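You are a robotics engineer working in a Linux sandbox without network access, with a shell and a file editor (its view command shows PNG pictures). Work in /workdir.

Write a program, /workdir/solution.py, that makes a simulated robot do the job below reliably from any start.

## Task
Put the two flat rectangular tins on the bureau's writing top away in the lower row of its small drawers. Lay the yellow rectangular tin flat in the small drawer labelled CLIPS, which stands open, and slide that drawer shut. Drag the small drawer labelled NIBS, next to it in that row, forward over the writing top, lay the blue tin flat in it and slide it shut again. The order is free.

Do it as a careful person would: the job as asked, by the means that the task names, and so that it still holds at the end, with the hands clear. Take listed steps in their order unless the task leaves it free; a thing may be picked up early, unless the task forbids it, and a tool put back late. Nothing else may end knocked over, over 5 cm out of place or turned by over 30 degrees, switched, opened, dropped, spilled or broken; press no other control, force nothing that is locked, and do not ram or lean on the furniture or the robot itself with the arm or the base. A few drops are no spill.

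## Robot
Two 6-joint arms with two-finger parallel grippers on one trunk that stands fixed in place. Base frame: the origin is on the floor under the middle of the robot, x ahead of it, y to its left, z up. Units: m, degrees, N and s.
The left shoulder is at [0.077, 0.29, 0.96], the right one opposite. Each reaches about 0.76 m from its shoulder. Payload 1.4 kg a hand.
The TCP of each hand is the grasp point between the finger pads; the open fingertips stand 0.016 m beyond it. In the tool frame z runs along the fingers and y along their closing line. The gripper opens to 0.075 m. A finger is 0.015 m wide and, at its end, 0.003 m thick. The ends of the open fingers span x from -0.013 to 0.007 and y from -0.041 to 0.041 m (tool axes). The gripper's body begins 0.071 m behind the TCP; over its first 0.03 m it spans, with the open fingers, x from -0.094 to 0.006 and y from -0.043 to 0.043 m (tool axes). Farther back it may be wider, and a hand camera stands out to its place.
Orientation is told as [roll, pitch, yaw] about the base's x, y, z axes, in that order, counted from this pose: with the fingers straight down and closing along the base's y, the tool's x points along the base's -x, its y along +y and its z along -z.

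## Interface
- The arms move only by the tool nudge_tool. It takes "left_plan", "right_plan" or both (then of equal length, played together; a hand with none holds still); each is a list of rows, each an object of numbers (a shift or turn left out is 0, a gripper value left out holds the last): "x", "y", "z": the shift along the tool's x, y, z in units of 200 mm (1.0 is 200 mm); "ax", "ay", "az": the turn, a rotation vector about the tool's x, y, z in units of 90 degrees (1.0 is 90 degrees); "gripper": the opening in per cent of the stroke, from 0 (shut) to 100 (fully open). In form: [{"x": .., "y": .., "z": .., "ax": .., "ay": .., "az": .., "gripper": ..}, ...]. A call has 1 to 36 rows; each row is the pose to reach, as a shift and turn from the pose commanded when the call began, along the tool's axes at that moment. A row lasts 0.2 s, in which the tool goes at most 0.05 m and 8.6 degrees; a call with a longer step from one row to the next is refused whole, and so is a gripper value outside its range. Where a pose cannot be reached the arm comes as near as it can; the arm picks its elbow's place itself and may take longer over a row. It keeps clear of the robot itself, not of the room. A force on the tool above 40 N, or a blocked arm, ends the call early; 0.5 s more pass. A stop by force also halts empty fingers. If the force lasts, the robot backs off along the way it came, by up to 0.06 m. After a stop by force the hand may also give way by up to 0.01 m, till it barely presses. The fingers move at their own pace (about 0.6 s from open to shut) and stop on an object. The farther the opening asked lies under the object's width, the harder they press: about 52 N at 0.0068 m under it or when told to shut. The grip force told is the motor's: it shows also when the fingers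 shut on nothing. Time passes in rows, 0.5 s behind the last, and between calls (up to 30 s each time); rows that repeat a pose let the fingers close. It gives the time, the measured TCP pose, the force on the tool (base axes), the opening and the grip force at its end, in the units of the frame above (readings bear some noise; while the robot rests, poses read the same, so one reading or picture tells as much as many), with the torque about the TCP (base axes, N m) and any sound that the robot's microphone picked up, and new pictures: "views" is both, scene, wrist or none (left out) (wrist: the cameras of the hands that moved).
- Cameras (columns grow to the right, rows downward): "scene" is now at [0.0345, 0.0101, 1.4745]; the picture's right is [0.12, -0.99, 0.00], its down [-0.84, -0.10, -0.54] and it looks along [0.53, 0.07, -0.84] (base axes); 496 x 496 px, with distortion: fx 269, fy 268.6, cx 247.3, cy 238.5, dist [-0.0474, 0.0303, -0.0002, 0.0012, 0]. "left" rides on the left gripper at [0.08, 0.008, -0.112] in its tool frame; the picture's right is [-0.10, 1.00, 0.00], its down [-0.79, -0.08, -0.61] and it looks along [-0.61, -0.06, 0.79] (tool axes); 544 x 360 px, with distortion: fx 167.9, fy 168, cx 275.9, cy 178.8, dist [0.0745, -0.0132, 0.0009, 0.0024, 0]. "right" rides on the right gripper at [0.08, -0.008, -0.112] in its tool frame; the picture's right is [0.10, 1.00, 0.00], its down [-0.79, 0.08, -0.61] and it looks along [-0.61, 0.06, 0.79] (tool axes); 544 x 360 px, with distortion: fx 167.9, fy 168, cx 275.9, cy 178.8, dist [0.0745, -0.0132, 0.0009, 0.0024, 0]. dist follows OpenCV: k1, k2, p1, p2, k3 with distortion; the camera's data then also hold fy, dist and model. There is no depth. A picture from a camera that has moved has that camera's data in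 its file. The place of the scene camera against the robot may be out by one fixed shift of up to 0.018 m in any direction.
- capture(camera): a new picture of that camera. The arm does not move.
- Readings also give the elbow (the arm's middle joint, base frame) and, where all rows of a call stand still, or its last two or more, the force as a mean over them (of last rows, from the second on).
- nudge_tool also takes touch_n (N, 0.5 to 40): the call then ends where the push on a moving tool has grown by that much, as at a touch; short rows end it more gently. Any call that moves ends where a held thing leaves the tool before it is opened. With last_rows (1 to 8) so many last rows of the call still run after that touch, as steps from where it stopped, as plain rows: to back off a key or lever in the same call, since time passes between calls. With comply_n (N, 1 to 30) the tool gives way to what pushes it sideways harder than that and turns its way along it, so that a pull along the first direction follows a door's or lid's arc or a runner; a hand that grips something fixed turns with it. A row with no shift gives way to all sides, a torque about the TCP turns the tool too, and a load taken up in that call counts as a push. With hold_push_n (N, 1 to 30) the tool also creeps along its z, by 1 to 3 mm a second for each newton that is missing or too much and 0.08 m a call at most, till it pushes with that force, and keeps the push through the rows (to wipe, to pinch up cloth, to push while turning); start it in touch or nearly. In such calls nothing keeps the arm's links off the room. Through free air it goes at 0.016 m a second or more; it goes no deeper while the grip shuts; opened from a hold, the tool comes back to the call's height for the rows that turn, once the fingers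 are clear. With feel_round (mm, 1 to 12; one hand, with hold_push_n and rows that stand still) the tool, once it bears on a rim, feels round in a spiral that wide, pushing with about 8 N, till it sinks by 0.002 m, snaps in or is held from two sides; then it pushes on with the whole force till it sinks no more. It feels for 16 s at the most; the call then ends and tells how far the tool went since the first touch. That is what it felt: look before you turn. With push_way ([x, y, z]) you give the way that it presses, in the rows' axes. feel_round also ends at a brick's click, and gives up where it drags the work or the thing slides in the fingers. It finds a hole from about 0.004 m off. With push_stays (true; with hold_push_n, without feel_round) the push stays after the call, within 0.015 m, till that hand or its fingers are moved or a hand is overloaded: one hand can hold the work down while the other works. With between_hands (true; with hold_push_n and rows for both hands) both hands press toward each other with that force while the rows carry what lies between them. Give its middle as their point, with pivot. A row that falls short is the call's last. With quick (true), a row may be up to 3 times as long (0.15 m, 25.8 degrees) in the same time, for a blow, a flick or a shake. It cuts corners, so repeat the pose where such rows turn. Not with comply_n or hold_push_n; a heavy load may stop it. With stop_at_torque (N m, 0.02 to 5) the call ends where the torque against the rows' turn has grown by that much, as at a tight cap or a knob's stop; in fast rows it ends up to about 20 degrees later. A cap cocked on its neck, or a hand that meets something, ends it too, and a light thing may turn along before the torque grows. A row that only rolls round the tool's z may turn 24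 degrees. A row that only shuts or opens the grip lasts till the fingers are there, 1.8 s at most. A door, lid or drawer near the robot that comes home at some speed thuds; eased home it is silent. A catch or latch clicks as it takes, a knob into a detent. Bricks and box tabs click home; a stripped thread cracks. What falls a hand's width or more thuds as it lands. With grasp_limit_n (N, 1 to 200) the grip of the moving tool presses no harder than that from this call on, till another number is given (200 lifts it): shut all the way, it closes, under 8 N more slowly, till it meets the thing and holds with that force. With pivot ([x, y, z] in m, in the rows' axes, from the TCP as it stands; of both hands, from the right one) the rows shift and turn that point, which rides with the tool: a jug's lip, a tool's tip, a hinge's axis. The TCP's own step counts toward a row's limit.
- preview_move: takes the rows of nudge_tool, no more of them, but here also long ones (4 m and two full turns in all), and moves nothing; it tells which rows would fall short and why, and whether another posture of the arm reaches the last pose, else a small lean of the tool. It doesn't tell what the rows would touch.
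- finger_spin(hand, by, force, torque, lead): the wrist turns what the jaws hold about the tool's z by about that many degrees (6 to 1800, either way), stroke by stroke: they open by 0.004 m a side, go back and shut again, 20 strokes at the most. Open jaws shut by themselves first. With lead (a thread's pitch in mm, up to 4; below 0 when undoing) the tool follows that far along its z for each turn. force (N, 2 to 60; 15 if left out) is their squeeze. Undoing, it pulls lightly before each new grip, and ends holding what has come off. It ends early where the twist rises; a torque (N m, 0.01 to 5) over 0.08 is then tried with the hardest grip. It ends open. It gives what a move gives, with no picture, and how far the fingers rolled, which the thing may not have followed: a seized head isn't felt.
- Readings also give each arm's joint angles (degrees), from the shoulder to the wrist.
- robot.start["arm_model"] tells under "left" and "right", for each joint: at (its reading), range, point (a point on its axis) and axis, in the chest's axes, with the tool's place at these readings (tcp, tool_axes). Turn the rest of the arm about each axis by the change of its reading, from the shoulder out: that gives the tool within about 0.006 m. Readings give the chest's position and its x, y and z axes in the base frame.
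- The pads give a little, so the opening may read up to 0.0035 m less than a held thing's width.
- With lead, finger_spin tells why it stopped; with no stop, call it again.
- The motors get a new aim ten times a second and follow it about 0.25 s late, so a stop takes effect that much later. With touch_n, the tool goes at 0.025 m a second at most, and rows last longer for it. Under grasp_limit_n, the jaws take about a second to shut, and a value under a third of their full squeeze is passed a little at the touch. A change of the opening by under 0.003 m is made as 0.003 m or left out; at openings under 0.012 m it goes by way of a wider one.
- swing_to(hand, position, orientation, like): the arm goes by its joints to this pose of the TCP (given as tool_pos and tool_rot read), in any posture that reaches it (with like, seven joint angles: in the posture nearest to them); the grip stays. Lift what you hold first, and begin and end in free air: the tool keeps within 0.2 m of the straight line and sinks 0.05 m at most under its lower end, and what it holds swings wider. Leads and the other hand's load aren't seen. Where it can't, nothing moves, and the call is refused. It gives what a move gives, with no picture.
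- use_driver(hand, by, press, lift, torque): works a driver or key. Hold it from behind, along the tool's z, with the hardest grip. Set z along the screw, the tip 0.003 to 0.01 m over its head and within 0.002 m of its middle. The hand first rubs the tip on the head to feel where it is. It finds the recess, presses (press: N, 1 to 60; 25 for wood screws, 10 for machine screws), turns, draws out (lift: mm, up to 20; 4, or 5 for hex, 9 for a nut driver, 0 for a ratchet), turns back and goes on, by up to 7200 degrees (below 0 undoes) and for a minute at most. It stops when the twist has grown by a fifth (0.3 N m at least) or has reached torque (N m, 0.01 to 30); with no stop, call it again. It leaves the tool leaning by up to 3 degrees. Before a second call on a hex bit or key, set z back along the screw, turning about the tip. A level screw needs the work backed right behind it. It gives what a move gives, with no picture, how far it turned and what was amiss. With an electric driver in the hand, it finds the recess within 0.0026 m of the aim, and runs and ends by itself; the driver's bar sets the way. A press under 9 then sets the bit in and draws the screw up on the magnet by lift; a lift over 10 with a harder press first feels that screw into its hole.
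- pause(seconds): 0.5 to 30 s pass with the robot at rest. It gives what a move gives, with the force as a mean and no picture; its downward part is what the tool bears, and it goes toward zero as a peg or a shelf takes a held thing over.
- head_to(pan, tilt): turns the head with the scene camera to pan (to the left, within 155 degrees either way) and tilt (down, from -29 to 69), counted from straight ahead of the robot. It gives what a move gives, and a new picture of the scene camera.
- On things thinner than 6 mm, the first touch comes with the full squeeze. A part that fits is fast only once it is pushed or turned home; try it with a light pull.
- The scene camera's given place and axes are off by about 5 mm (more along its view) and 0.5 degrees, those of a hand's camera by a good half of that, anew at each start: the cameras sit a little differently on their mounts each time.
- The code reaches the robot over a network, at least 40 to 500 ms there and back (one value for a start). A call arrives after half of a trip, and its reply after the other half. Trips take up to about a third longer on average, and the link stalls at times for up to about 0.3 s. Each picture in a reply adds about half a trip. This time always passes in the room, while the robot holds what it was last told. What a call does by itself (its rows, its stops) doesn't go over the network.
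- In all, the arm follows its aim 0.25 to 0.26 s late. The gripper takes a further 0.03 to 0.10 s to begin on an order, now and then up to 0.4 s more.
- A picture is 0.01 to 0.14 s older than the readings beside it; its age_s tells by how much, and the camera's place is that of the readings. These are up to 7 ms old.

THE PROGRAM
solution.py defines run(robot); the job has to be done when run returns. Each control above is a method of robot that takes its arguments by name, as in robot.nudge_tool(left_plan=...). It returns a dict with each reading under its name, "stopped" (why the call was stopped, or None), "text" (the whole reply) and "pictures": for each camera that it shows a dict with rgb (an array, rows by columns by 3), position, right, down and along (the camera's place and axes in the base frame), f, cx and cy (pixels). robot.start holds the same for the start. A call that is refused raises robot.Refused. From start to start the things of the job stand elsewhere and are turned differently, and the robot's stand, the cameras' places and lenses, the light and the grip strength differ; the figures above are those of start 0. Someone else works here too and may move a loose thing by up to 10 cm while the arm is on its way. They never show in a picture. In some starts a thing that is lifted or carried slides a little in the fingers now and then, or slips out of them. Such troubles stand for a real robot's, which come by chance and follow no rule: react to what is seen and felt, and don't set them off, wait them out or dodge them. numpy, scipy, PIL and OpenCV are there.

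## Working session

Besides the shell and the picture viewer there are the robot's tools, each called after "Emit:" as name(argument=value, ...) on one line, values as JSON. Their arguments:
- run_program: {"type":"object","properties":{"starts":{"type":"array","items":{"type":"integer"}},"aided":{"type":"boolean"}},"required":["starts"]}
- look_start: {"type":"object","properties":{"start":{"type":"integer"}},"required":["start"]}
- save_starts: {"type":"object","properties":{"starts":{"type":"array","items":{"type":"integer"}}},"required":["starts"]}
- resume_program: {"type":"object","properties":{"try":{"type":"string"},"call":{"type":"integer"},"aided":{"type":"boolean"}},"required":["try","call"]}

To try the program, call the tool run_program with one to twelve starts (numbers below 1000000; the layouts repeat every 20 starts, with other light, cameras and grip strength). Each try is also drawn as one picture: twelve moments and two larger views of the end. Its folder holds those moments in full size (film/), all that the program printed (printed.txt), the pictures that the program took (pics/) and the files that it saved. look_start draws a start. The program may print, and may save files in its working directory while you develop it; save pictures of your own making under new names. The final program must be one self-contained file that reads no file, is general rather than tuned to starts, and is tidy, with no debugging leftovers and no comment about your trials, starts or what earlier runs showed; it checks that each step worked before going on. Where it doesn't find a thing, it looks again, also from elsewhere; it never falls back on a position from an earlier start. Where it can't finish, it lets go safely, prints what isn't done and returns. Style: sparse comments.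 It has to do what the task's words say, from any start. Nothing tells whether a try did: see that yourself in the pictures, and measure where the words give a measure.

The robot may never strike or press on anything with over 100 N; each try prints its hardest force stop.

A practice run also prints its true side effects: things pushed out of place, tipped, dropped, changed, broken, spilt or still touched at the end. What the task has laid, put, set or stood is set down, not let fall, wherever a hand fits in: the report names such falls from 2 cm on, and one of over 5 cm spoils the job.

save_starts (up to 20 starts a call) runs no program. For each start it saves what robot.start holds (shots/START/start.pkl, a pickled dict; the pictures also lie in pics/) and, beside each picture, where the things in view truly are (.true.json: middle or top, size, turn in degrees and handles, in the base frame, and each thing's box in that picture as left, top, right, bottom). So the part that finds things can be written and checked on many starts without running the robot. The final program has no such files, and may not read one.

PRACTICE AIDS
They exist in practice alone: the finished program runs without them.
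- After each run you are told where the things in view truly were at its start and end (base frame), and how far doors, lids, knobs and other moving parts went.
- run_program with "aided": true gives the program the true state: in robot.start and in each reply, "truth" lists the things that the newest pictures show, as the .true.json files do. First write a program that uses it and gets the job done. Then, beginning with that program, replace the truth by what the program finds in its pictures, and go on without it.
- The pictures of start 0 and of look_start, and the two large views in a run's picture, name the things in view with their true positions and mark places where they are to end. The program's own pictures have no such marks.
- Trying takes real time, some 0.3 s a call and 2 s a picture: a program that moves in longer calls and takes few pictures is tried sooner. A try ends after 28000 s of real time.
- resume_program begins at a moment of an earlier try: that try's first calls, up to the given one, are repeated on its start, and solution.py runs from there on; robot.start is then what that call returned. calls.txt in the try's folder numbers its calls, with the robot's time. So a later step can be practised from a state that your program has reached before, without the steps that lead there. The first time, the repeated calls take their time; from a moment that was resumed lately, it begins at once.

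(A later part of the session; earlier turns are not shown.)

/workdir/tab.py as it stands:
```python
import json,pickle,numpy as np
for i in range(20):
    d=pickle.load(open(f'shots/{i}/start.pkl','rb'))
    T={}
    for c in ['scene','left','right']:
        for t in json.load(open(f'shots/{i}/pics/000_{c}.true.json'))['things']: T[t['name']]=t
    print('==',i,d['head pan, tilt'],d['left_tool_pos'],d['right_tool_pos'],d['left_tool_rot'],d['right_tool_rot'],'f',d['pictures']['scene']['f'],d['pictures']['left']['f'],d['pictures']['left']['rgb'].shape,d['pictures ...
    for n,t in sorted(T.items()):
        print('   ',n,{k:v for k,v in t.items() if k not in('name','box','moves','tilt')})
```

View /workdir/v.png

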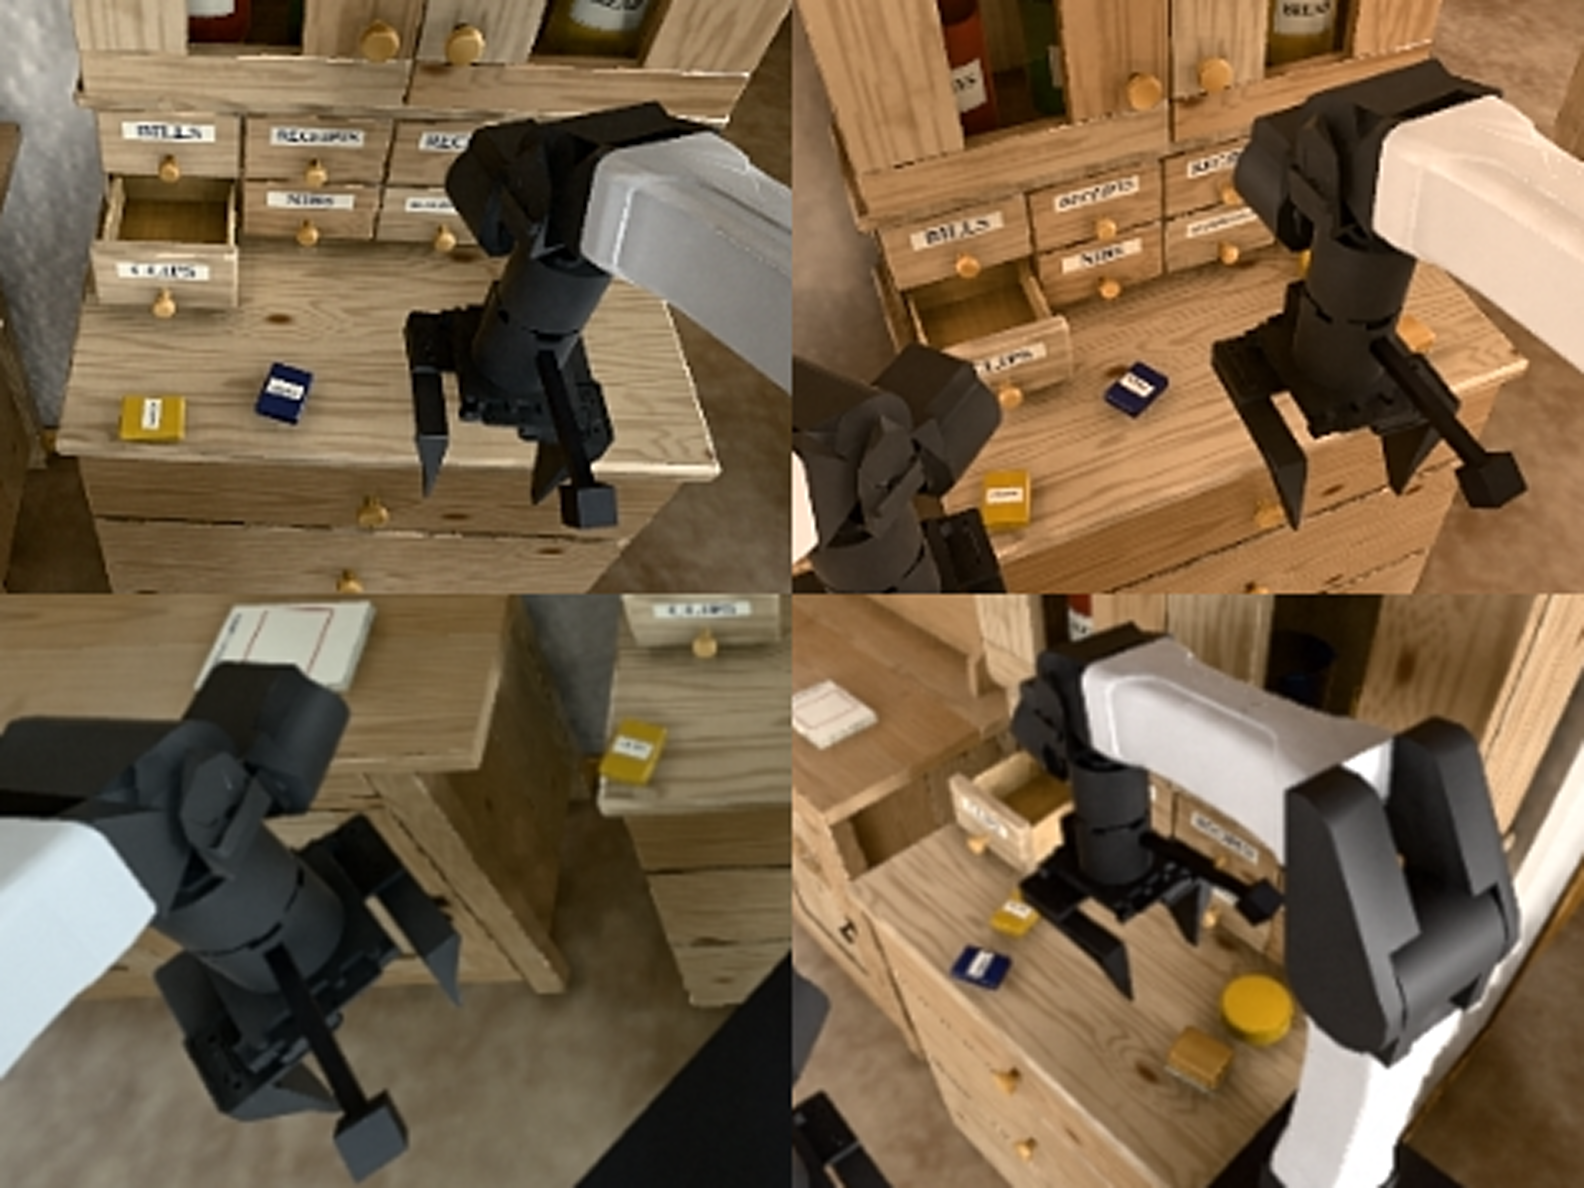

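```bash
mkdir -p /workdir/dev; cd /workdir; cat > solution.py <<'E'
import os, sys, time, pickle
import numpy as np
from scipy.spatial.transform import Rotation as Rot
R0=np.diag([-1.,1.,-1.])
def rot(rpy): return Rot.from_euler('xyz',rpy,degrees=True).as_matrix()@R0
def run(robot):
    print(os.getcwd(), os.listdir('.'), os.path.exists('/workdir/tab.py'), os.cpu_count(), [a for a in dir(robot) if a[0]!='_'])
    st={'r':robot.start}
    def pose(h): return np.array(st['r'][h+'_tool_pos']), rot(st['r'][h+'_tool_rot'])
    def go(h,p,rpy,grip=None,views='none',**k):
        p0,Ra=pose(h); Rb=rot(rpy)
        d=Ra.T@(np.array(p)-p0); w=Rot.from_matrix(Ra.T@Rb).as_rotvec(degrees=True)
        n=int(max(np.linalg.norm(d)/0.03,np.linalg.norm(w)/6))+1
        rows=[dict(zip(['x','y','z','ax','ay','az'],map(float,np.r_[d/0.2,w/90]*(i+1)/n))) for i in range(n)]
        if grip is not None:
            for r in rows: r['gripper']=grip
        rows+= [rows[-1]]*2
        r=robot.nudge_tool(**{h+'_plan':rows},views=views,**k); st['r']=r
        print('GO',h,p,rpy,'->',r[h+'_tool_pos'],r[h+'_tool_rot'],r[h+'_contact_force'],r[h+'_joint angles'],r['stopped'],r['clock'])
        return r
    r=go('left',[0.25,0.45,1.0],[0,0,0]); print(r['text']); print(list(r))
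    go('right',[0.25,-0.45,1.0],[0,0,0])
    r=robot.head_to(pan=0,tilt=45); print(r['text'])
    r=robot.head_to(pan=0,tilt=30)
    r=robot.capture(camera='scene'); print(r['text'],list(r))
    print(robot.preview_move(right_plan=[dict(x=-3.0)])['text'])
    go('right',[0.45,-0.2,0.95],[0,-20,0],views='both')
    go('right',[0.55,-0.1,0.92],[0,-30,20],views='both')
    go('right',[0.6,-0.06,0.90],[0,-40,20],views='both')
    go('right',[0.66,-0.1,0.88],[0,-55,20],views='both')
    go('right',[0.66,-0.1,0.88],[0,-55,20],grip=0,views='both')
    go('right',[0.66,-0.1,0.88],[0,-55,20],grip=60,views='both')
    go('right',[0.45,-0.2,0.95],[0,-20,0])
    go('right',[0.25,-0.45,1.0],[0,0,0])
    go('left',[0.45,0.2,0.95],[0,-20,0],views='both')
    go('left',[0.55,0.1,0.92],[0,-30,-20],views='both')
    go('left',[0.64,0.09,0.92],[0,-45,-20],views='both')
    go('left',[0.6,0.2,0.88],[0,-45,-45],views='both')
    go('left',[0.40,0.1,1.1],[0,-45,0],views='both')
    go('left',[0.30,0.0,1.1],[0,-45,-90],views='both')
    go('left',[0.30,0.0,1.2],[0,-90,-90],views='both')
E
```

```text
(no output)
```

Emit:
run_program(starts=[0])

```text
start 0: the program ran to its end; ended at 59 s after 21 calls; force stops 0; side effects: none; picture: runs/003_start0/film.png
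truly, at the start (base frame, m): paper clip tin middle [0.601, 0.007, 0.782], turned -70.0 degrees; clips drawer middle [0.708, 0.086, 0.812], slid to 0.112 (shut 0.0, open 0.112); nibs drawer middle [0.82, -0.064, 0.812], slid to 0.0 (shut 0.0, open 0.112); nib tin middle [0.603, -0.123, 0.782], turned 127.0 degrees; polishing block middle [0.541, -0.33, 0.792], turned -80.0 degrees
truly, at the end (base frame, m): paper clip tin middle [0.601, 0.007, 0.782], turned -70.0 degrees; clips drawer middle [0.708, 0.086, 0.812], slid to 0.112 (shut 0.0, open 0.112); nibs drawer middle [0.82, -0.064, 0.812], slid to 0.0 (shut 0.0, open 0.112); nib tin middle [0.603, -0.123, 0.782], turned 127.0 degrees; polishing block middle [0.541, -0.33, 0.792], turned -80.0 degrees
truly, parts that move: clips drawer slides from 0 (shut) to 112 (open) mm: 112 at the start, 112 to 112 on the way, 112 at the end; nibs drawer slides from 0 (shut) to 112 (open) mm: 0 at the start, 0 to 0 on the way, 0 at the end; top bureau drawer slides from 0 (shut) to 304 (open) mm: 0 at the start, 0 to 0 on the way, 0 at the end; recipes drawer slides from 0 (shut) to 112 (open) mm: 0 at the start, 0 to 0 on the way, 0 at the end; sealing wax drawer slides from 0 (shut) to 112 (open) mm: 0 at the start, 0 to 0 on the way, 0 at the end; receipts drawer slides from 0 (shut) to 112 (open) mm: 0 at the start, 0 to 0 on the way, 0 at the end; coins drawer slides from 0 (shut) to 112 (open) mm: 0 at the start, 0 to 0 on the way, 0 at the end; spare keys drawer slides from 0 (shut) to 112 (open) mm: 0 at the start, 0 to 0 on the way, 0 at the end
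d fall short: row 1 (row 1: joint 4 at its end (1 is at the shoulder); short by 0.461 m and 0.0 degrees; no clear posture reaches the last pose from here)
GO right [0.45, -0.2, 0.95] [0, -20, 0] -> [0.4488, -0.2, 0.9518] [0.5, -19.8, 0.4] [-4.7, -0.7, -1.0] [14.7, 19.9, 0.0, 87.2, 53.5, 94.3, 13.6] None 15.3
GO right [0.55, -0.1, 0.92] [0, -30, 20] -> [0.5531, -0.101, 0.9244] [-0.1, -30.4, 19.2] [-5.2, -1.7, 0.1] [22.3, 41.8, 0.0, 62.6, 45.2, 91.7, 2.7] None 18.1
GO right [0.6, -0.06, 0.9] [0, -40, 20] -> [0.5979, -0.0583, 0.8981] [-0.1, -39.6, 20.7] [-7.4, -3.7, 0.3] [24.7, 49.0, 0.0, 59.7, 31.8, 92.7, 3.2] None 20.6
GO right [0.66, -0.1, 0.88] [0, -55, 20] -> [0.6641, -0.0952, 0.8923] [-0.1, -56.4, 19.4] [-0.9, 0.8, 1.2] [18.6, 49.2, 0.0, 70.8, 3.7, 89.5, -0.4] None 23.0
GO right [0.66, -0.1, 0.88] [0, -55, 20] -> [0.6592, -0.1002, 0.874] [0.1, -54.5, 20.2] [-2.6, 0.1, 1.6] [18.0, 50.1, 0.0, 72.1, 3.3, 88.1, -1.3] None 25.0
GO right [0.66, -0.1, 0.88] [0, -55, 20] -> [0.6598, -0.1015, 0.8743] [0.2, -54.6, 20.1] [2.0, 0.7, -0.2] [17.9, 50.0, 0.0, 72.3, 3.1, 88.0, -1.3] None 27.0
GO right [0.45, -0.2, 0.95] [0, -20, 0] -> [0.4504, -0.199, 0.9464] [0.0, -19.6, 0.7] [4.2, 1.3, 0.3] [15.0, 20.8, 0.0, 87.4, 52.8, 94.8, 13.5] None 30.6
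GO right [0.25, -0.45, 1.0] [0, 0, 0] -> [0.2453, -0.4496, 0.9981] [0.2, 0.0, -1.1] [-0.3, 0.6, -2.0] [-33.4, 0.7, 0.0, 99.8, 79.6, 89.8, -32.3] None 34.2
GO left [0.45, 0.2, 0.95] [0, -20, 0] -> [0.446, 0.1986, 0.9588] [-0.7, -19.6, 0.0] [-4.3, 1.6, -0.7] [15.0, 19.6, 0.0, 86.2, 55.0, 94.3, 14.1] None 37.8
GO left [0.55, 0.1, 0.92] [0, -30, -20] -> [0.5506, 0.1041, 0.919] [0.7, -30.2, -19.5] [-5.9, 2.4, -1.3] [22.2, 41.1, 0.0, 64.9, 43.8, 92.0, 2.3] None 40.6
GO left [0.64, 0.09, 0.92] [0, -45, -20] -> [0.6412, 0.0854, 0.9203] [0.0, -44.8, -20.7] [-6.8, 1.9, -1.5] [20.2, 52.3, 0.0, 51.4, 31.5, 89.7, -0.4] None 43.2
GO left [0.6, 0.2, 0.88] [0, -45, -45] -> [0.6028, 0.1999, 0.8697] [0.0, -44.7, -44.8] [5.1, -0.7, -1.2] [4.7, 42.6, 0.0, 78.9, 21.4, 63.0, -30.9] None 46.0
GO left [0.4, 0.1, 1.1] [0, -45, 0] -> [0.3968, 0.101, 1.1023] [-0.7, -45.3, 0.0] [-1.3, 2.5, -3.6] [38.2, 3.0, 0.0, 81.2, 56.9, 115.4, 28.8] None 50.1
GO left [0.3, 0.0, 1.1] [0, -45, -90] -> [0.3016, 0.0044, 1.1005] [0.2, -44.9, -89.6] [-2.5, 2.4, -2.5] [41.1, 4.6, 0.0, 78.8, 63.0, 58.3, -38.6] None 54.9
GO left [0.3, 0.0, 1.2] [0, -90, -90] -> [0.3013, -0.0045, 1.2006] [20.1, -89.8, -110.4] [1.9, -2.3, 1.2] [29.7, -14.3, 0.0, 111.3, -6.5, 29.4, -0.5] None 58.3
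```

```bash
cd /workdir/runs/003_start0; ls . pics film; cat calls.txt | head -8; head -c 3500 printed.txt
```

```text
.:
calls.txt
film
film.png
pics
printed.txt
solution.py

film:
00_0s.png
01_8s.png
02_10s.png
03_15s.png
04_21s.png
05_25s.png
06_27s.png
07_38s.png
08_43s.png
09_50s.png
10_55s.png
11_59s.png

pics:
000_left.json
000_left.png
000_right.json
000_right.png
000_scene.json
000_scene.png
004_scene.json
004_scene.png
005_scene.json
005_scene.png
006_scene.json
006_scene.png
008_right.json
008_right.png
008_scene.json
008_scene.png
009_right.json
009_right.png
009_scene.json
009_scene.png
010_right.json
010_right.png
010_scene.json
010_scene.png
011_right.json
011_right.png
011_scene.json
011_scene.png
012_right.json
012_right.png
012_scene.json
012_scene.png
013_right.json
013_right.png
013_scene.json
013_scene.png
017_left.json
017_left.png
017_scene.json
017_scene.png
018_left.json
018_left.png
018_scene.json
018_scene.png
019_left.json
019_left.png
019_scene.json
019_scene.png
020_left.json
020_left.png
020_scene.json
020_scene.png
021_left.json
021_left.png
021_scene.json
021_scene.png
022_left.json
022_left.png
022_scene.json
022_scene.png
023_left.json
023_left.png
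023_scene.json
023_scene.png
1 3.4 s nudge_tool
2 6.9 s nudge_tool
3 8.5 s head_to
4 10.4 s head_to
5 11.1 s capture
6 11.8 s preview_move
7 15.3 s nudge_tool
8 18.1 s nudge_tool
/workdir/runs/003_start0 ['.link', 'solution.py', 'printed.txt', 'pics'] True 2 ['Refused', 'start']
GO left [0.25, 0.45, 1.0] [0, 0, 0] -> [0.2483, 0.4498, 0.9968] [0.3, 0.3, 0.1] [-1.6, -2.9, -2.1] [-32.6, 1.0, 0.0, 99.8, 79.2, 90.4, -32.4] None 3.4
clock: 3.4
left_tool_pos: [0.2483, 0.4498, 0.9968]
left_tool_rot: [0.3, 0.3, 0.1]
left_contact_force: [-1.6, -2.9, -2.1]
left_mean force: [-3.03, -2.47, -3.14]
left_torque: [0.04, -0.01, 0.02]
left_finger_gap: 0.075
left_gripper_force: 0.0
left_joint angles: [-32.6, 1.0, 0.0, 99.8, 79.2, 90.4, -32.4]
left_elbow: [0.081, 0.3131, 1.2239]
right_tool_pos: [0.3067, -0.1285, 0.9949]
right_tool_rot: [0.4, 0.1, 0.2]
right_contact_force: [1.1, -0.9, 1.0]
right_mean force: [0.1, 0.11, 0.31]
right_torque: [0.06, 0.01, 0.0]
right_finger_gap: 0.075
right_gripper_force: 0.0
right_joint angles: [30.3, 14.4, 0.0, 84.9, 80.6, 89.6, 30.2]
right_elbow: [0.134, -0.257, 1.2159]
left joints allow a turn about the tool's z of: [80.0, -160.0]
chest position: [0.0, -0.0, 0.96]
chest axes: [[1.0, 0.0, 0.0], [0.0, 1.0, 0.0], [0.0, 0.0, 1.0]]
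head pan, tilt: [7.2, 57.4]
['stopped', 'text', 'clock', 'left_tool_pos', 'left_tool_rot', 'left_contact_force', 'left_mean force', 'left_torque', 'left_finger_gap', 'left_gripper_force', 'left_joint angles', 'left_elbow', 'right_tool_pos', 'right_tool_rot', 'right_contact_force', 'right_mean force', 'right_torque', 'right_finger_gap', 'right_gripper_force', 'right_joint angles', 'right_elbow', "left joints allow a turn about the tool's z of", 'chest position', 'chest axes', 'head pan, tilt', 'pictures']
GO right [0.25, -0.45, 1.0] [0, 0, 0] -> [0.2477, -0.451, 1.0003] [-0.5, 0.1, -0.2] [-2.0, 2.1, -1.6] [-32.8, 1.0, 0.0, 99.0, 79.9, 90.5, -32.6] None 6.9
clock: 8.5
left_tool_pos: [0.2485, 0.4498, 0.9969]
left_tool_rot: [0.3, 0.3, 0.1]
left_contact_force: [-1.9, -1.7, -2.1]
left_torque: [0.08, 0.02, 0.03]
left_finger_gap: 0.075
left_gripper_force: 0.1
left_joint angles: [-32.6, 1.0, 0.0, 99.8, 79.2, 90.4, -32.5]
left_elbow: [0.081, 0.3131, 1.2239]
right_tool_pos: [0.2477, -0.451, 1.0004]
right_tool_rot: [-0.5, 0.1, -0.2]
right_contact_force: [-2.4, 1.6, -1.2]
right_torque: [-0.09, 0.0, -0.05]
right_finger_gap: 0.075
right_gripper_force: 0.0
right_joint angles: [-32.8, 1.0, 0.0, 99.0, 79.9, 90.5, -32.6]
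right_elbow: [0.081, -0.313, 1.2242]
chest position: [0.0, -0.0, 0.96]
chest axes: [[1.0, 0.0, 0.0], [0.0, 1.0, 0.0], [0.0, 0.0, 1.0]]
head pan, tilt: [0.1, 45.1]
taken ['stopped', 'text', 'taken', 'pictures']
right hand would fall short: row 1 (row 1: joint 4 at its end (1 is at the shoulder); short by 0.461 m and 0.0 degrees; no clear posture reaches the last pose from here)
GO right [0.45, -0.2, 0.95] [0, -20, 0] -> [0.4488, -0.2, 0.9518] [0.5, -19.8, 0.4] [-4.7, -0.7, -1.0] [14.7, 19.9, 0.0, 87.2, 53.5, 94.3, 13.6] None 15.3
GO right [0.55, -0.1, 0.92] [0, -30, 20] -> [0.5531, -0.101, 0.9244] [-0.1, -30.4, 19.2] [-5.2, -1.7, 0.1] [22.3, 41.8, 0.0, 62.6, 45.2, 91.7, 2.7] None 18.1
GO right [0.6, -0.06, 0.9] [0, -40, 20] -> [0.5979, -0.0583, 0.8981] [-0.1, -39.6, 20.7] [-7.4, -3.7, 0.3] [24.7, 49.0, 0.0, 59.7, 31.8, 92.7, 3.2] None 20.6
GO right [0.66, -0.1, 0.88] [0, -55, 20] -> [0.6641, -0.0952, 0.8923] [-0.1, -56.4, 19.4] [-0.9, 0.8, 1.2] [18.6, 49.2, 0.0, 70.8, 3.7, 89.5, -0.4] None 23.0
GO right [0.66, -0.1, 0.88] [0, -55, 20] -> [0.6592, -0.1002, 0.874] [0.1, -54.5, 20.2] [-2.6, 0.1, 1.6] [18.0, 50.1, 0.0, 72.1, 3.3, 88.1, -1.3] None 25.0
GO right [0.66, -0.1, 0.88] [0, -5
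```

View /workdir/runs/003_start0/film.png

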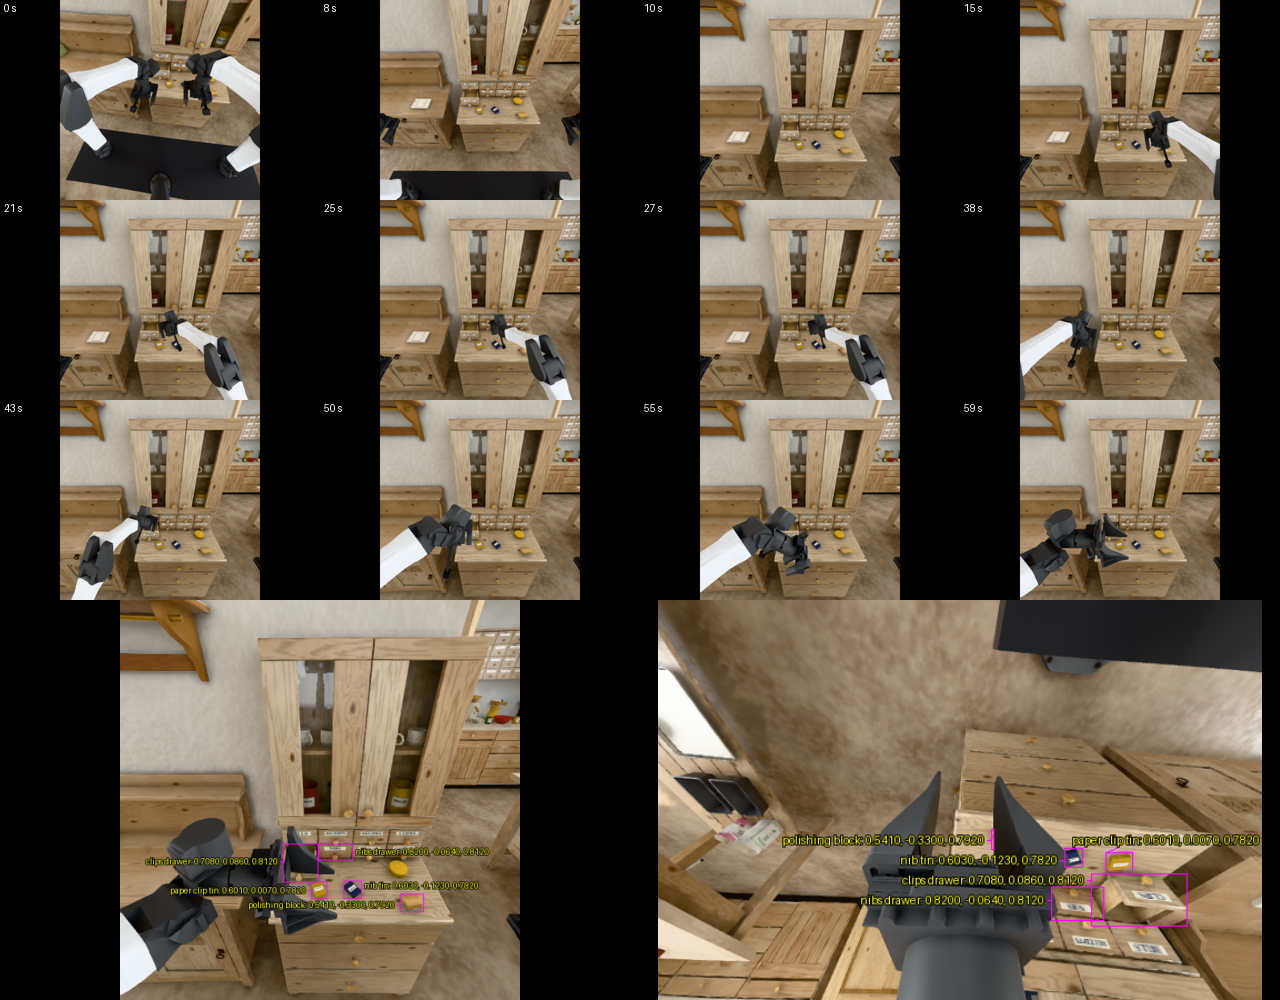

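```bash
cd /workdir; cat > dev/mont.py <<'E'
import sys,cv2,numpy as np,os
# mont.py out cols scale files...
out,cols,sc=sys.argv[1],int(sys.argv[2]),float(sys.argv[3])
ims=[]
for f in sys.argv[4:]:
    im=cv2.imread(f)
    if '_left' in f or '_right' in f: im=cv2.rotate(im,cv2.ROTATE_180)
    im=cv2.resize(im,None,fx=sc,fy=sc,interpolation=cv2.INTER_CUBIC if sc>1 else cv2.INTER_AREA)
    cv2.putText(im,f.split('/')[-3][-8:]+' '+os.path.basename(f)[:-4] if f.count('/')>1 else f,(4,16),0,0.5,(0,255,255),1)
    ims.append(im)
H=max(i.shape[0] for i in ims);W=max(i.shape[1] for i in ims)
ims=[cv2.copyMakeBorder(i,0,H-i.shape[0],0,W-i.shape[1],0) for i in ims]
while len(ims)%cols: ims.append(np.zeros_like(ims[0]))
cv2.imwrite(out,np.vstack([np.hstack(ims[j:j+cols]) for j in range(0,len(ims),cols)]))
E
P=runs/003_start0/pics; python3 dev/mont.py v.png 3 1.15 $P/008_right.png $P/009_right.png $P/010_right.png $P/011_right.png $P/012_right.png $P/017_left.png $P/018_left.png $P/019_left.png $P/020_left.png
```

```text
(no output)
```

View /workdir/v.png

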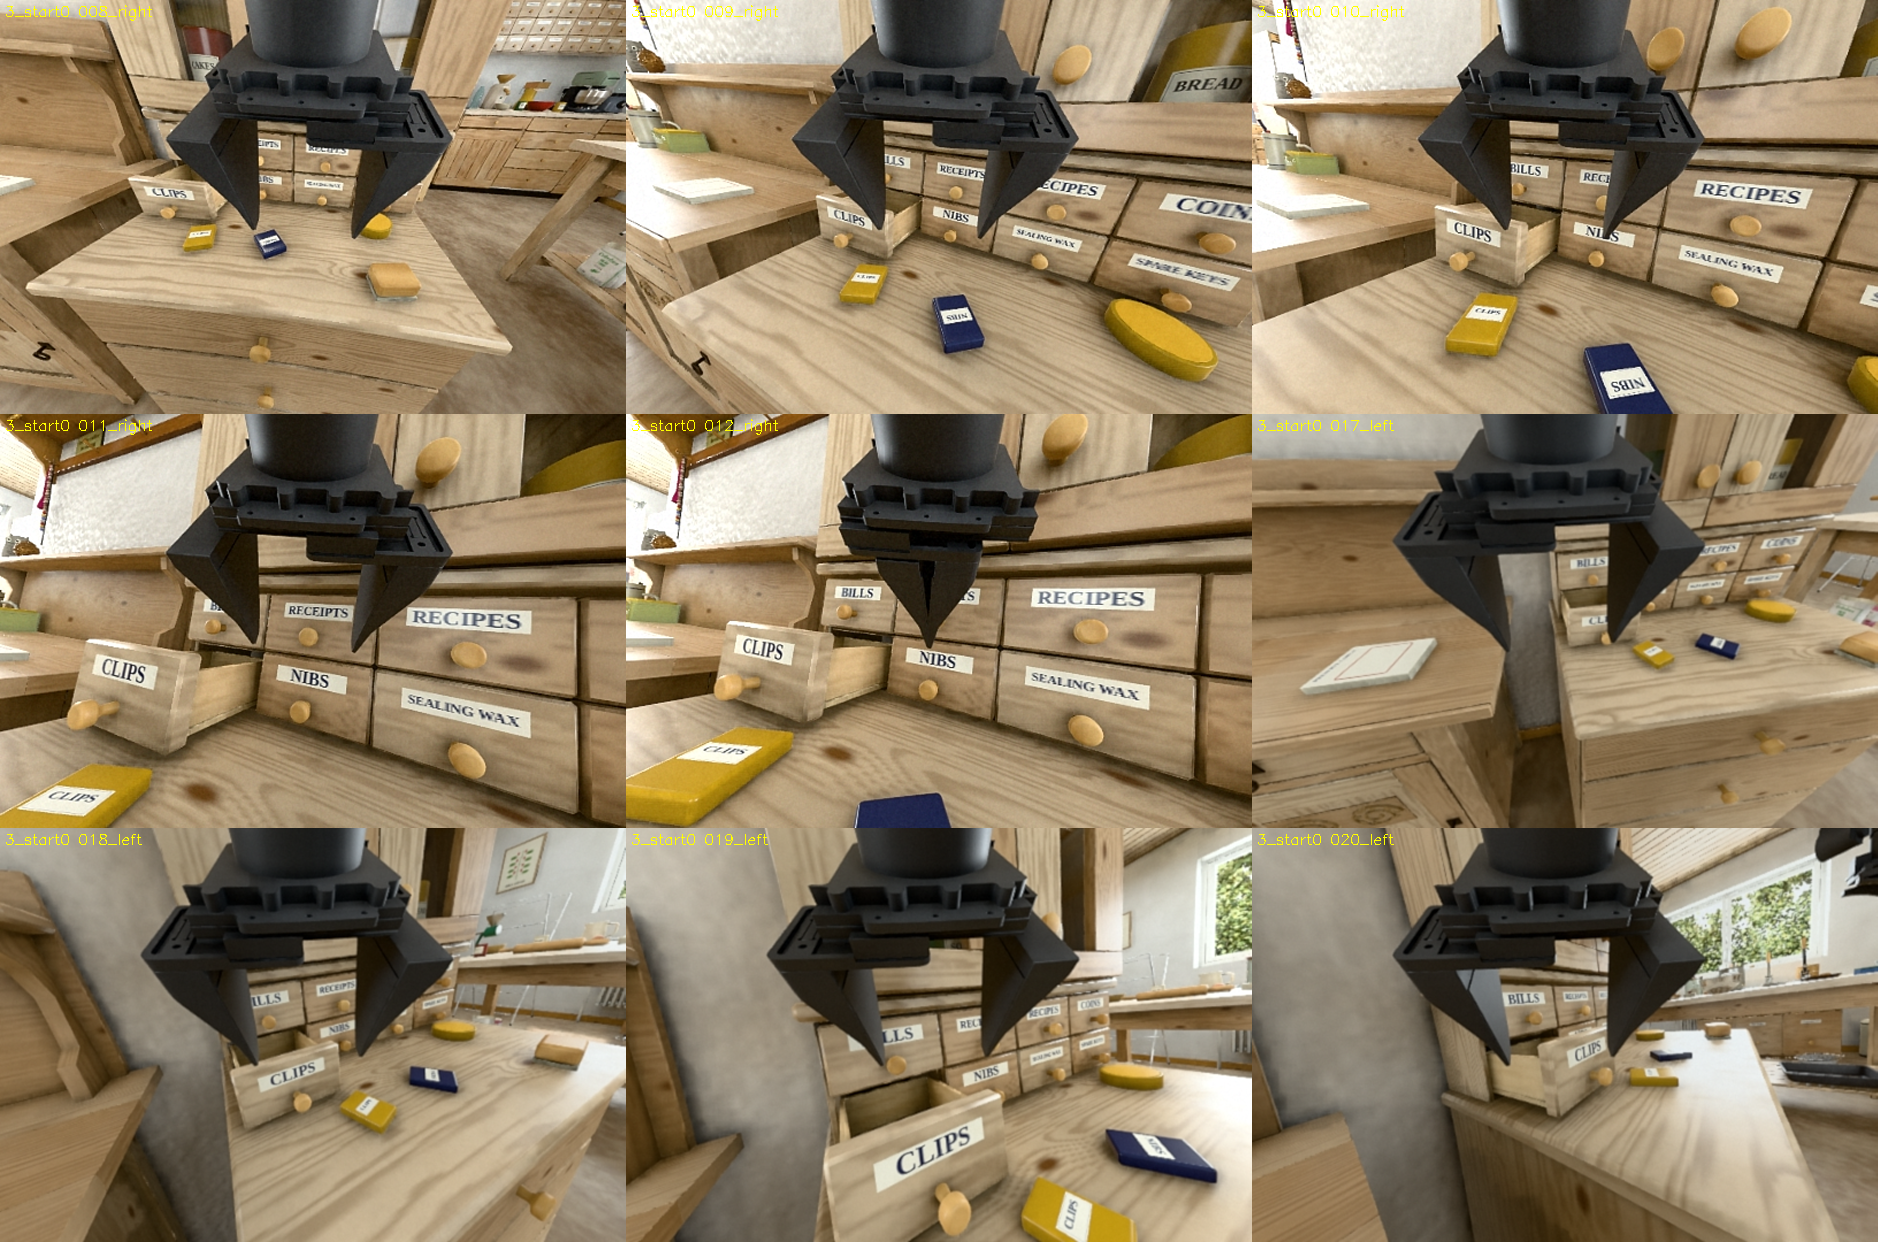

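```bash
cd /workdir; cat > solution.py <<'E'
import os, sys, time, pickle
import numpy as np
from scipy.spatial.transform import Rotation as Rot
R0=np.diag([-1.,1.,-1.])
def rot(rpy): return Rot.from_euler('xyz',rpy,degrees=True).as_matrix()@R0
def run(robot):
    st={'r':robot.start}; log=[]
    def pose(h): return np.array(st['r'][h+'_tool_pos']), rot(st['r'][h+'_tool_rot'])
    def go(h,p,rpy,grip=None,views='none',**k):
        p0,Ra=pose(h); Rb=rot(rpy) if np.shape(rpy)==(3,) else np.array(rpy,float)
        d=Ra.T@(np.array(p)-p0); w=Rot.from_matrix(Ra.T@Rb).as_rotvec(degrees=True)
        n=int(max(np.linalg.norm(d)/0.03,np.linalg.norm(w)/6))+1
        rows=[dict(zip(['x','y','z','ax','ay','az'],map(float,np.r_[d/0.2,w/90]*(i+1)/n))) for i in range(n)]
        if grip is not None:
            for r in rows: r['gripper']=grip
        rows+= [rows[-1]]*2
        r=robot.nudge_tool(**{h+'_plan':rows},views=views,**k); st['r']=r; log.append(r)
        print('GO',h,p,'->',r[h+'_tool_pos'],r[h+'_tool_rot'],r[h+'_joint angles'],r['stopped'],r['clock'])
        return r
    def tool(z,x):
        z=np.array(z,float);z/=np.linalg.norm(z);x=np.array(x,float);x-=z*(x@z);x/=np.linalg.norm(x)
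        return np.c_[x,np.cross(z,x),z]
    go('right',[0.25,-0.45,1.0],[0,0,0])
    robot.head_to(pan=0,tilt=40)
    go('left',[0.36,0.1,1.15],[0,-45,-45])
    look=np.array([0.766,0,-0.643]); up=np.array([0.643,0,0.766])
    z=np.array([0.3,-1,0]); 
    for x,g in [((0,0,-1),100),(-up,100),(-up,0),(-up,60),(-look,60),(-look,100)]:
        go('left',[0.32,-0.06,1.25],tool([0.0,-1,0] if True else z,x),grip=g,views='scene')
    go('left',[0.25,0.45,1.0],[0,0,0])
    pickle.dump(log,open('log.pkl','wb'))
E
```

```text
(no output)
```

Emit:
run_program(starts=[0])

```text
start 0: the program ran to its end; ended at 27 s after 10 calls; force stops 0; side effects: none; picture: runs/004_start0/film.png
truly, at the start (base frame, m): paper clip tin middle [0.601, 0.007, 0.782], turned -70.0 degrees; clips drawer middle [0.708, 0.086, 0.812], slid to 0.112 (shut 0.0, open 0.112); nibs drawer middle [0.82, -0.064, 0.812], slid to 0.0 (shut 0.0, open 0.112); nib tin middle [0.603, -0.123, 0.782], turned 127.0 degrees; polishing block middle [0.541, -0.33, 0.792], turned -80.0 degrees
truly, at the end (base frame, m): paper clip tin middle [0.601, 0.007, 0.782], turned -70.0 degrees; pigeon clips top [0.74, 0.086, 0.794], turned 0.0 degrees; clips drawer middle [0.708, 0.086, 0.812], slid to 0.112 (shut 0.0, open 0.112); nibs drawer middle [0.82, -0.064, 0.812], slid to 0.0 (shut 0.0, open 0.112); nib tin middle [0.603, -0.123, 0.782], turned 127.0 degrees; polishing block middle [0.541, -0.33, 0.792], turned -80.0 degrees
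truly, parts that move: clips drawer slides from 0 (shut) to 112 (open) mm: 112 at the start, 112 to 112 on the way, 112 at the end; nibs drawer slides from 0 (shut) to 112 (open) mm: 0 at the start, 0 to 0 on the way, 0 at the end; left cookbook cupboard door turns from 0 (shut) to 100 (open) degrees: 0 at the start, 0 to 0 on the way, 0 at the end
GO right [0.25, -0.45, 1.0] -> [0.2464, -0.4493, 0.9968] [-0.2, 0.6, -0.2] [-32.7, 1.0, 0.0, 99.9, 79.6, 90.5, -32.4] None 3.4
GO left [0.36, 0.1, 1.15] -> [0.3585, 0.0988, 1.1433] [-0.6, -43.8, -44.5] [30.5, -2.4, 0.0, 76.6, 62.9, 79.8, -10.2] None 8.8
GO left [0.32, -0.06, 1.25] -> [0.3194, -0.0566, 1.2601] [120.2, -88.4, 150.3] [36.4, -3.3, 0.0, 89.5, 2.5, 37.0, -0.3] None 12.4
GO left [0.32, -0.06, 1.25] -> [0.3179, -0.0614, 1.2498] [-89.9, -50.0, -0.7] [34.2, 1.9, 0.0, 88.1, 0.1, 33.6, 39.9] None 15.4
GO left [0.32, -0.06, 1.25] -> [0.321, -0.0599, 1.2481] [-90.0, -49.8, -0.1] [33.8, 2.0, 0.0, 88.4, -0.4, 33.7, 40.1] None 17.3
GO left [0.32, -0.06, 1.25] -> [0.3212, -0.0603, 1.2481] [-89.9, -49.8, 0.1] [33.8, 1.9, 0.0, 88.5, -0.3, 33.9, 40.1] None 19.1
GO left [0.32, -0.06, 1.25] -> [0.3221, -0.0614, 1.2451] [-87.7, 30.3, 0.9] [32.9, 2.7, 0.0, 98.9, -7.8, 32.7, 117.1] None 23.1
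GO left [0.32, -0.06, 1.25] -> [0.322, -0.0603, 1.2455] [-86.5, 32.1, 1.6] [32.8, 2.5, 0.0, 98.1, -5.1, 32.6, 117.6] None 24.5
GO left [0.25, 0.45, 1.0] -> [0.2983, 0.0922, 1.1794] [-60.3, 22.4, 6.5] [10.8, 6.7, 0.0, 76.3, 87.3, 27.7, 36.2] None 26.9
```

```bash
cd /workdir; cat > dev/u.py <<'E'
import json,cv2,numpy as np,pickle
from scipy.spatial.transform import Rotation as Rot
R0=np.diag([-1.,1.,-1.])
def rot(rpy): return Rot.from_euler('xyz',rpy,degrees=True).as_matrix()@R0
def load(f):
    f=f.replace('.png','')
    d=json.load(open(f+'.json')); d['rgb']=cv2.imread(f+'.png')[:,:,::-1].copy(); return d
def camR(d):
    R=np.array([d['right'],d['down'],d['along']]).T
    u,_,v=np.linalg.svd(R); return u@v
def K(d): return np.array([[d['f'],0,d['cx']],[0,d['fy'],d['cy']],[0,0,1]])
def proj(d,P,R=None,t=None):
    R=camR(d) if R is None else R; t=np.array(d['position']) if t is None else t
    C=(np.atleast_2d(P)-t)@R
    return cv2.projectPoints(C.astype(float),np.zeros(3),np.zeros(3),K(d),np.array(d['dist'],float))[0][:,0]
def ray(d,uv,R=None):
    R=camR(d) if R is None else R
    n=cv2.undistortPointsIter(np.array(uv,float).reshape(-1,1,2),K(d),np.array(d['dist'],float),None,None,(3,50,1e-9))[:,0]
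    return np.c_[n,np.ones(len(n))]@R.T
def plane_view(d,o,a,b,ra,rb,s,R=None,t=None):
    A,B=np.meshgrid(np.arange(ra[0],ra[1],s*np.sign(ra[1]-ra[0])),np.arange(rb[0],rb[1],s*np.sign(rb[1]-rb[0])))
    P=np.array(o)+A.reshape(-1,1)*np.array(a)+B.reshape(-1,1)*np.array(b)
    uv=proj(d,P,R,t).reshape(*A.shape,2).astype(np.float32)
    return cv2.remap(d['rgb'][:,:,::-1].copy(),uv[...,0],uv[...,1],cv2.INTER_CUBIC)
def grid(im,ra,rb,s,step=0.02):
    for v in np.arange(np.ceil(min(ra)/step)*step,max(ra),step):
        x=int(round(abs(v-ra[0])/s)); ov=im.copy(); cv2.line(ov,(x,0),(x,im.shape[0]),(0,255,0),1); im[:]=cv2.addWeighted(ov,0.35,im,0.65,0); cv2.putText(im,'%d'%round(v*1000),(x+1,12),0,0.4,(0,0,255),1)
    for v in np.arange(np.ceil(min(rb)/step)*step,max(rb),step):
        y=int(round(abs(v-rb[0])/s)); ov=im.copy(); cv2.line(ov,(0,y),(im.shape[1],y),(0,255,0),1); im[:]=cv2.addWeighted(ov,0.35,im,0.65,0); cv2.putText(im,'%d'%round(v*1000),(1,y-1),0,0.4,(0,0,255),1)
    return im
E
cat > dev/g1.py <<'E'
from u import *
log=pickle.load(open('../runs/004_start0/log.pkl','rb'))
out=[]
for k,ax in [(3,'x'),(4,'x'),(6,'y'),(7,'y')]:
    r=log[k]; d=r['pictures']['scene']; p=np.array(r['left_tool_pos']); R=rot(r['left_tool_rot'])
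    print(R.T@(d['position']-p))
    ra=(-0.27,0.04); rb=(-0.13,0.13); s=0.0004
    if ax=='x': im=plane_view(d,p,R[:,2],R[:,0],ra,rb,s)
    else: im=plane_view(d,p-0.03*R[:,0],R[:,2],R[:,1],ra,rb,s)
    im=(255*(im/255.)**0.6).astype(np.uint8)
    out.append(grid(im,ra,rb,s))
cv2.imwrite('../v.png',np.vstack([np.hstack(out[:2]),np.hstack(out[2:])]))
E
cd dev; python3 g1.py
```

```text
[-0.02450587 -0.36382416 -0.05892597]
[-0.02293791 -0.36699558 -0.0595367 ]
[ 0.3590979  -0.08557845 -0.06916855]
[ 0.36072609 -0.07281334 -0.07239495]
```

View /workdir/v.png

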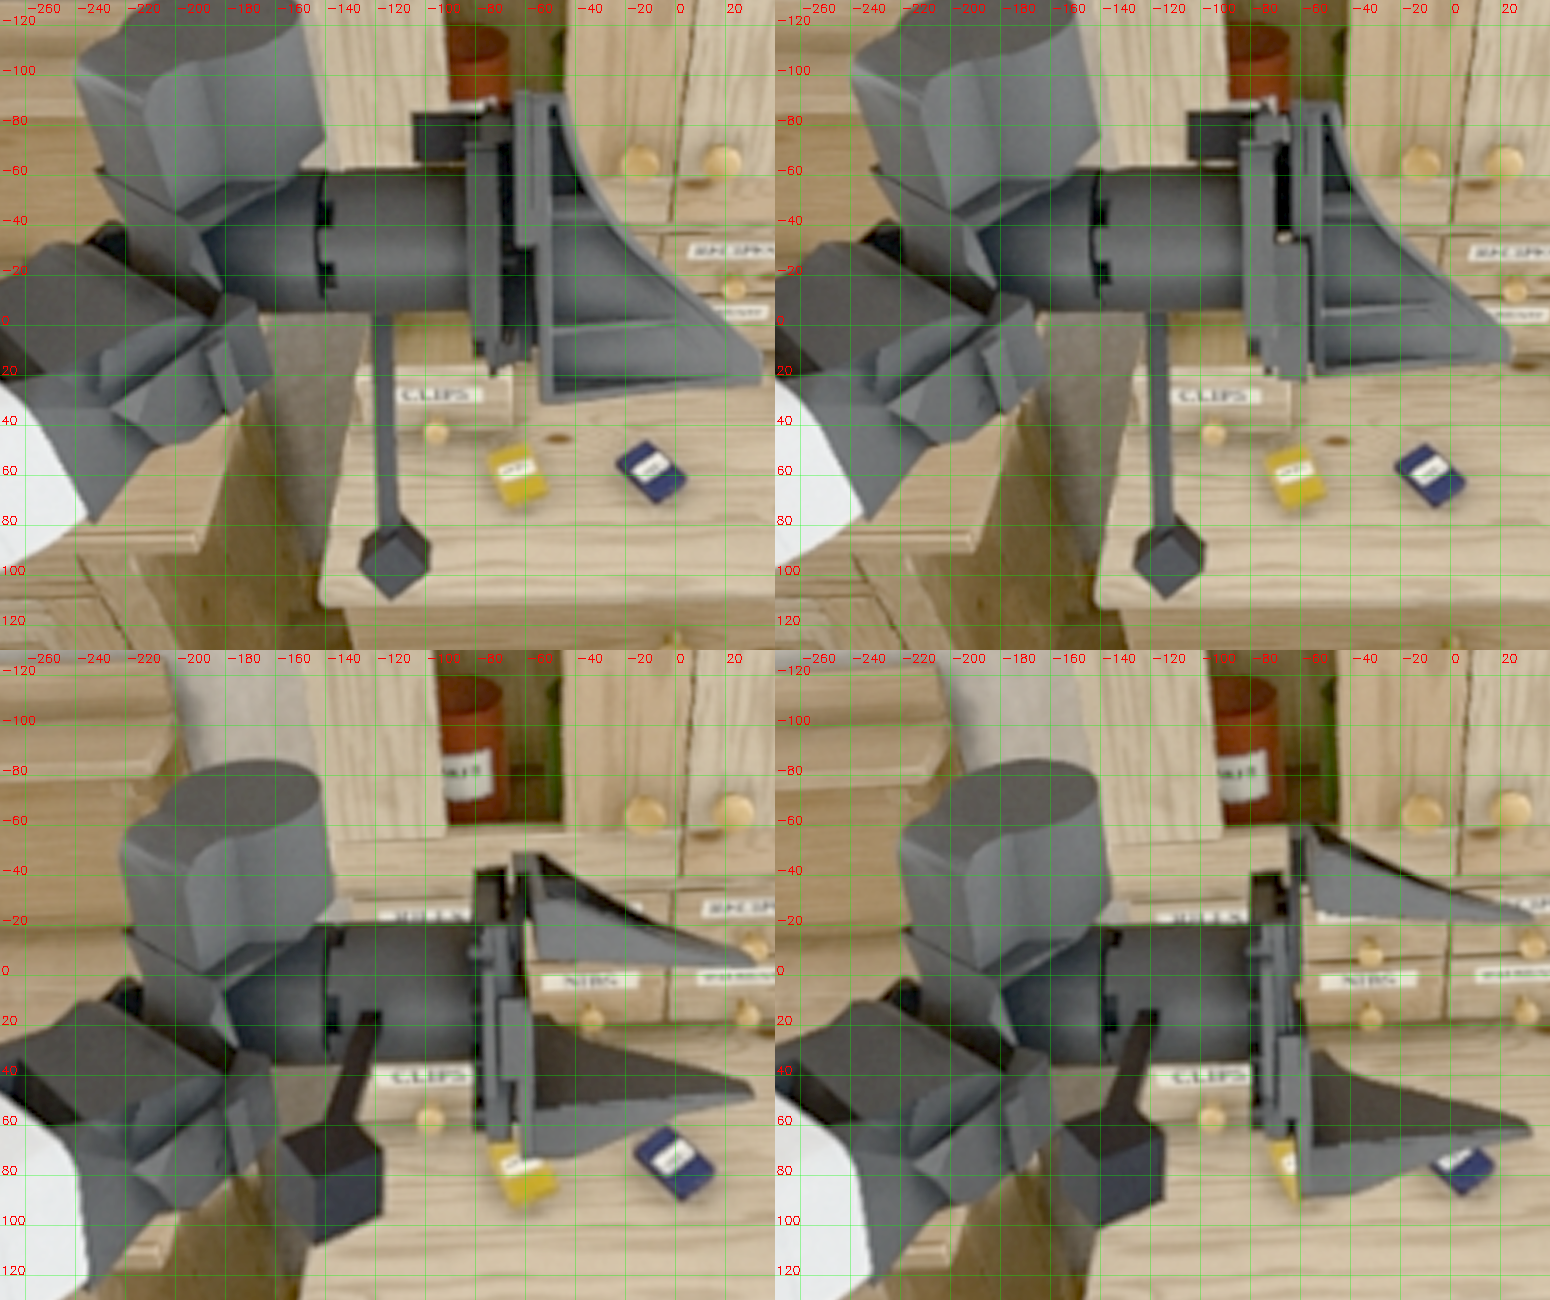

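```bash
cd /workdir/dev; cat > g2.py <<'E'
from u import *
import sys
P='../runs/003_start0/pics/'
out=[]
for f in ['011_right','010_right']:
    d=load(P+f); im=d['rgb'][:,:,::-1][::-1,::-1][110:330].copy()
    im=cv2.resize(im,None,fx=3.4,fy=3.4,interpolation=cv2.INTER_CUBIC)
    out.append(im)
cv2.imwrite('../v.png',np.vstack(out))
E
python3 g2.py
```

```text
(no output)
```

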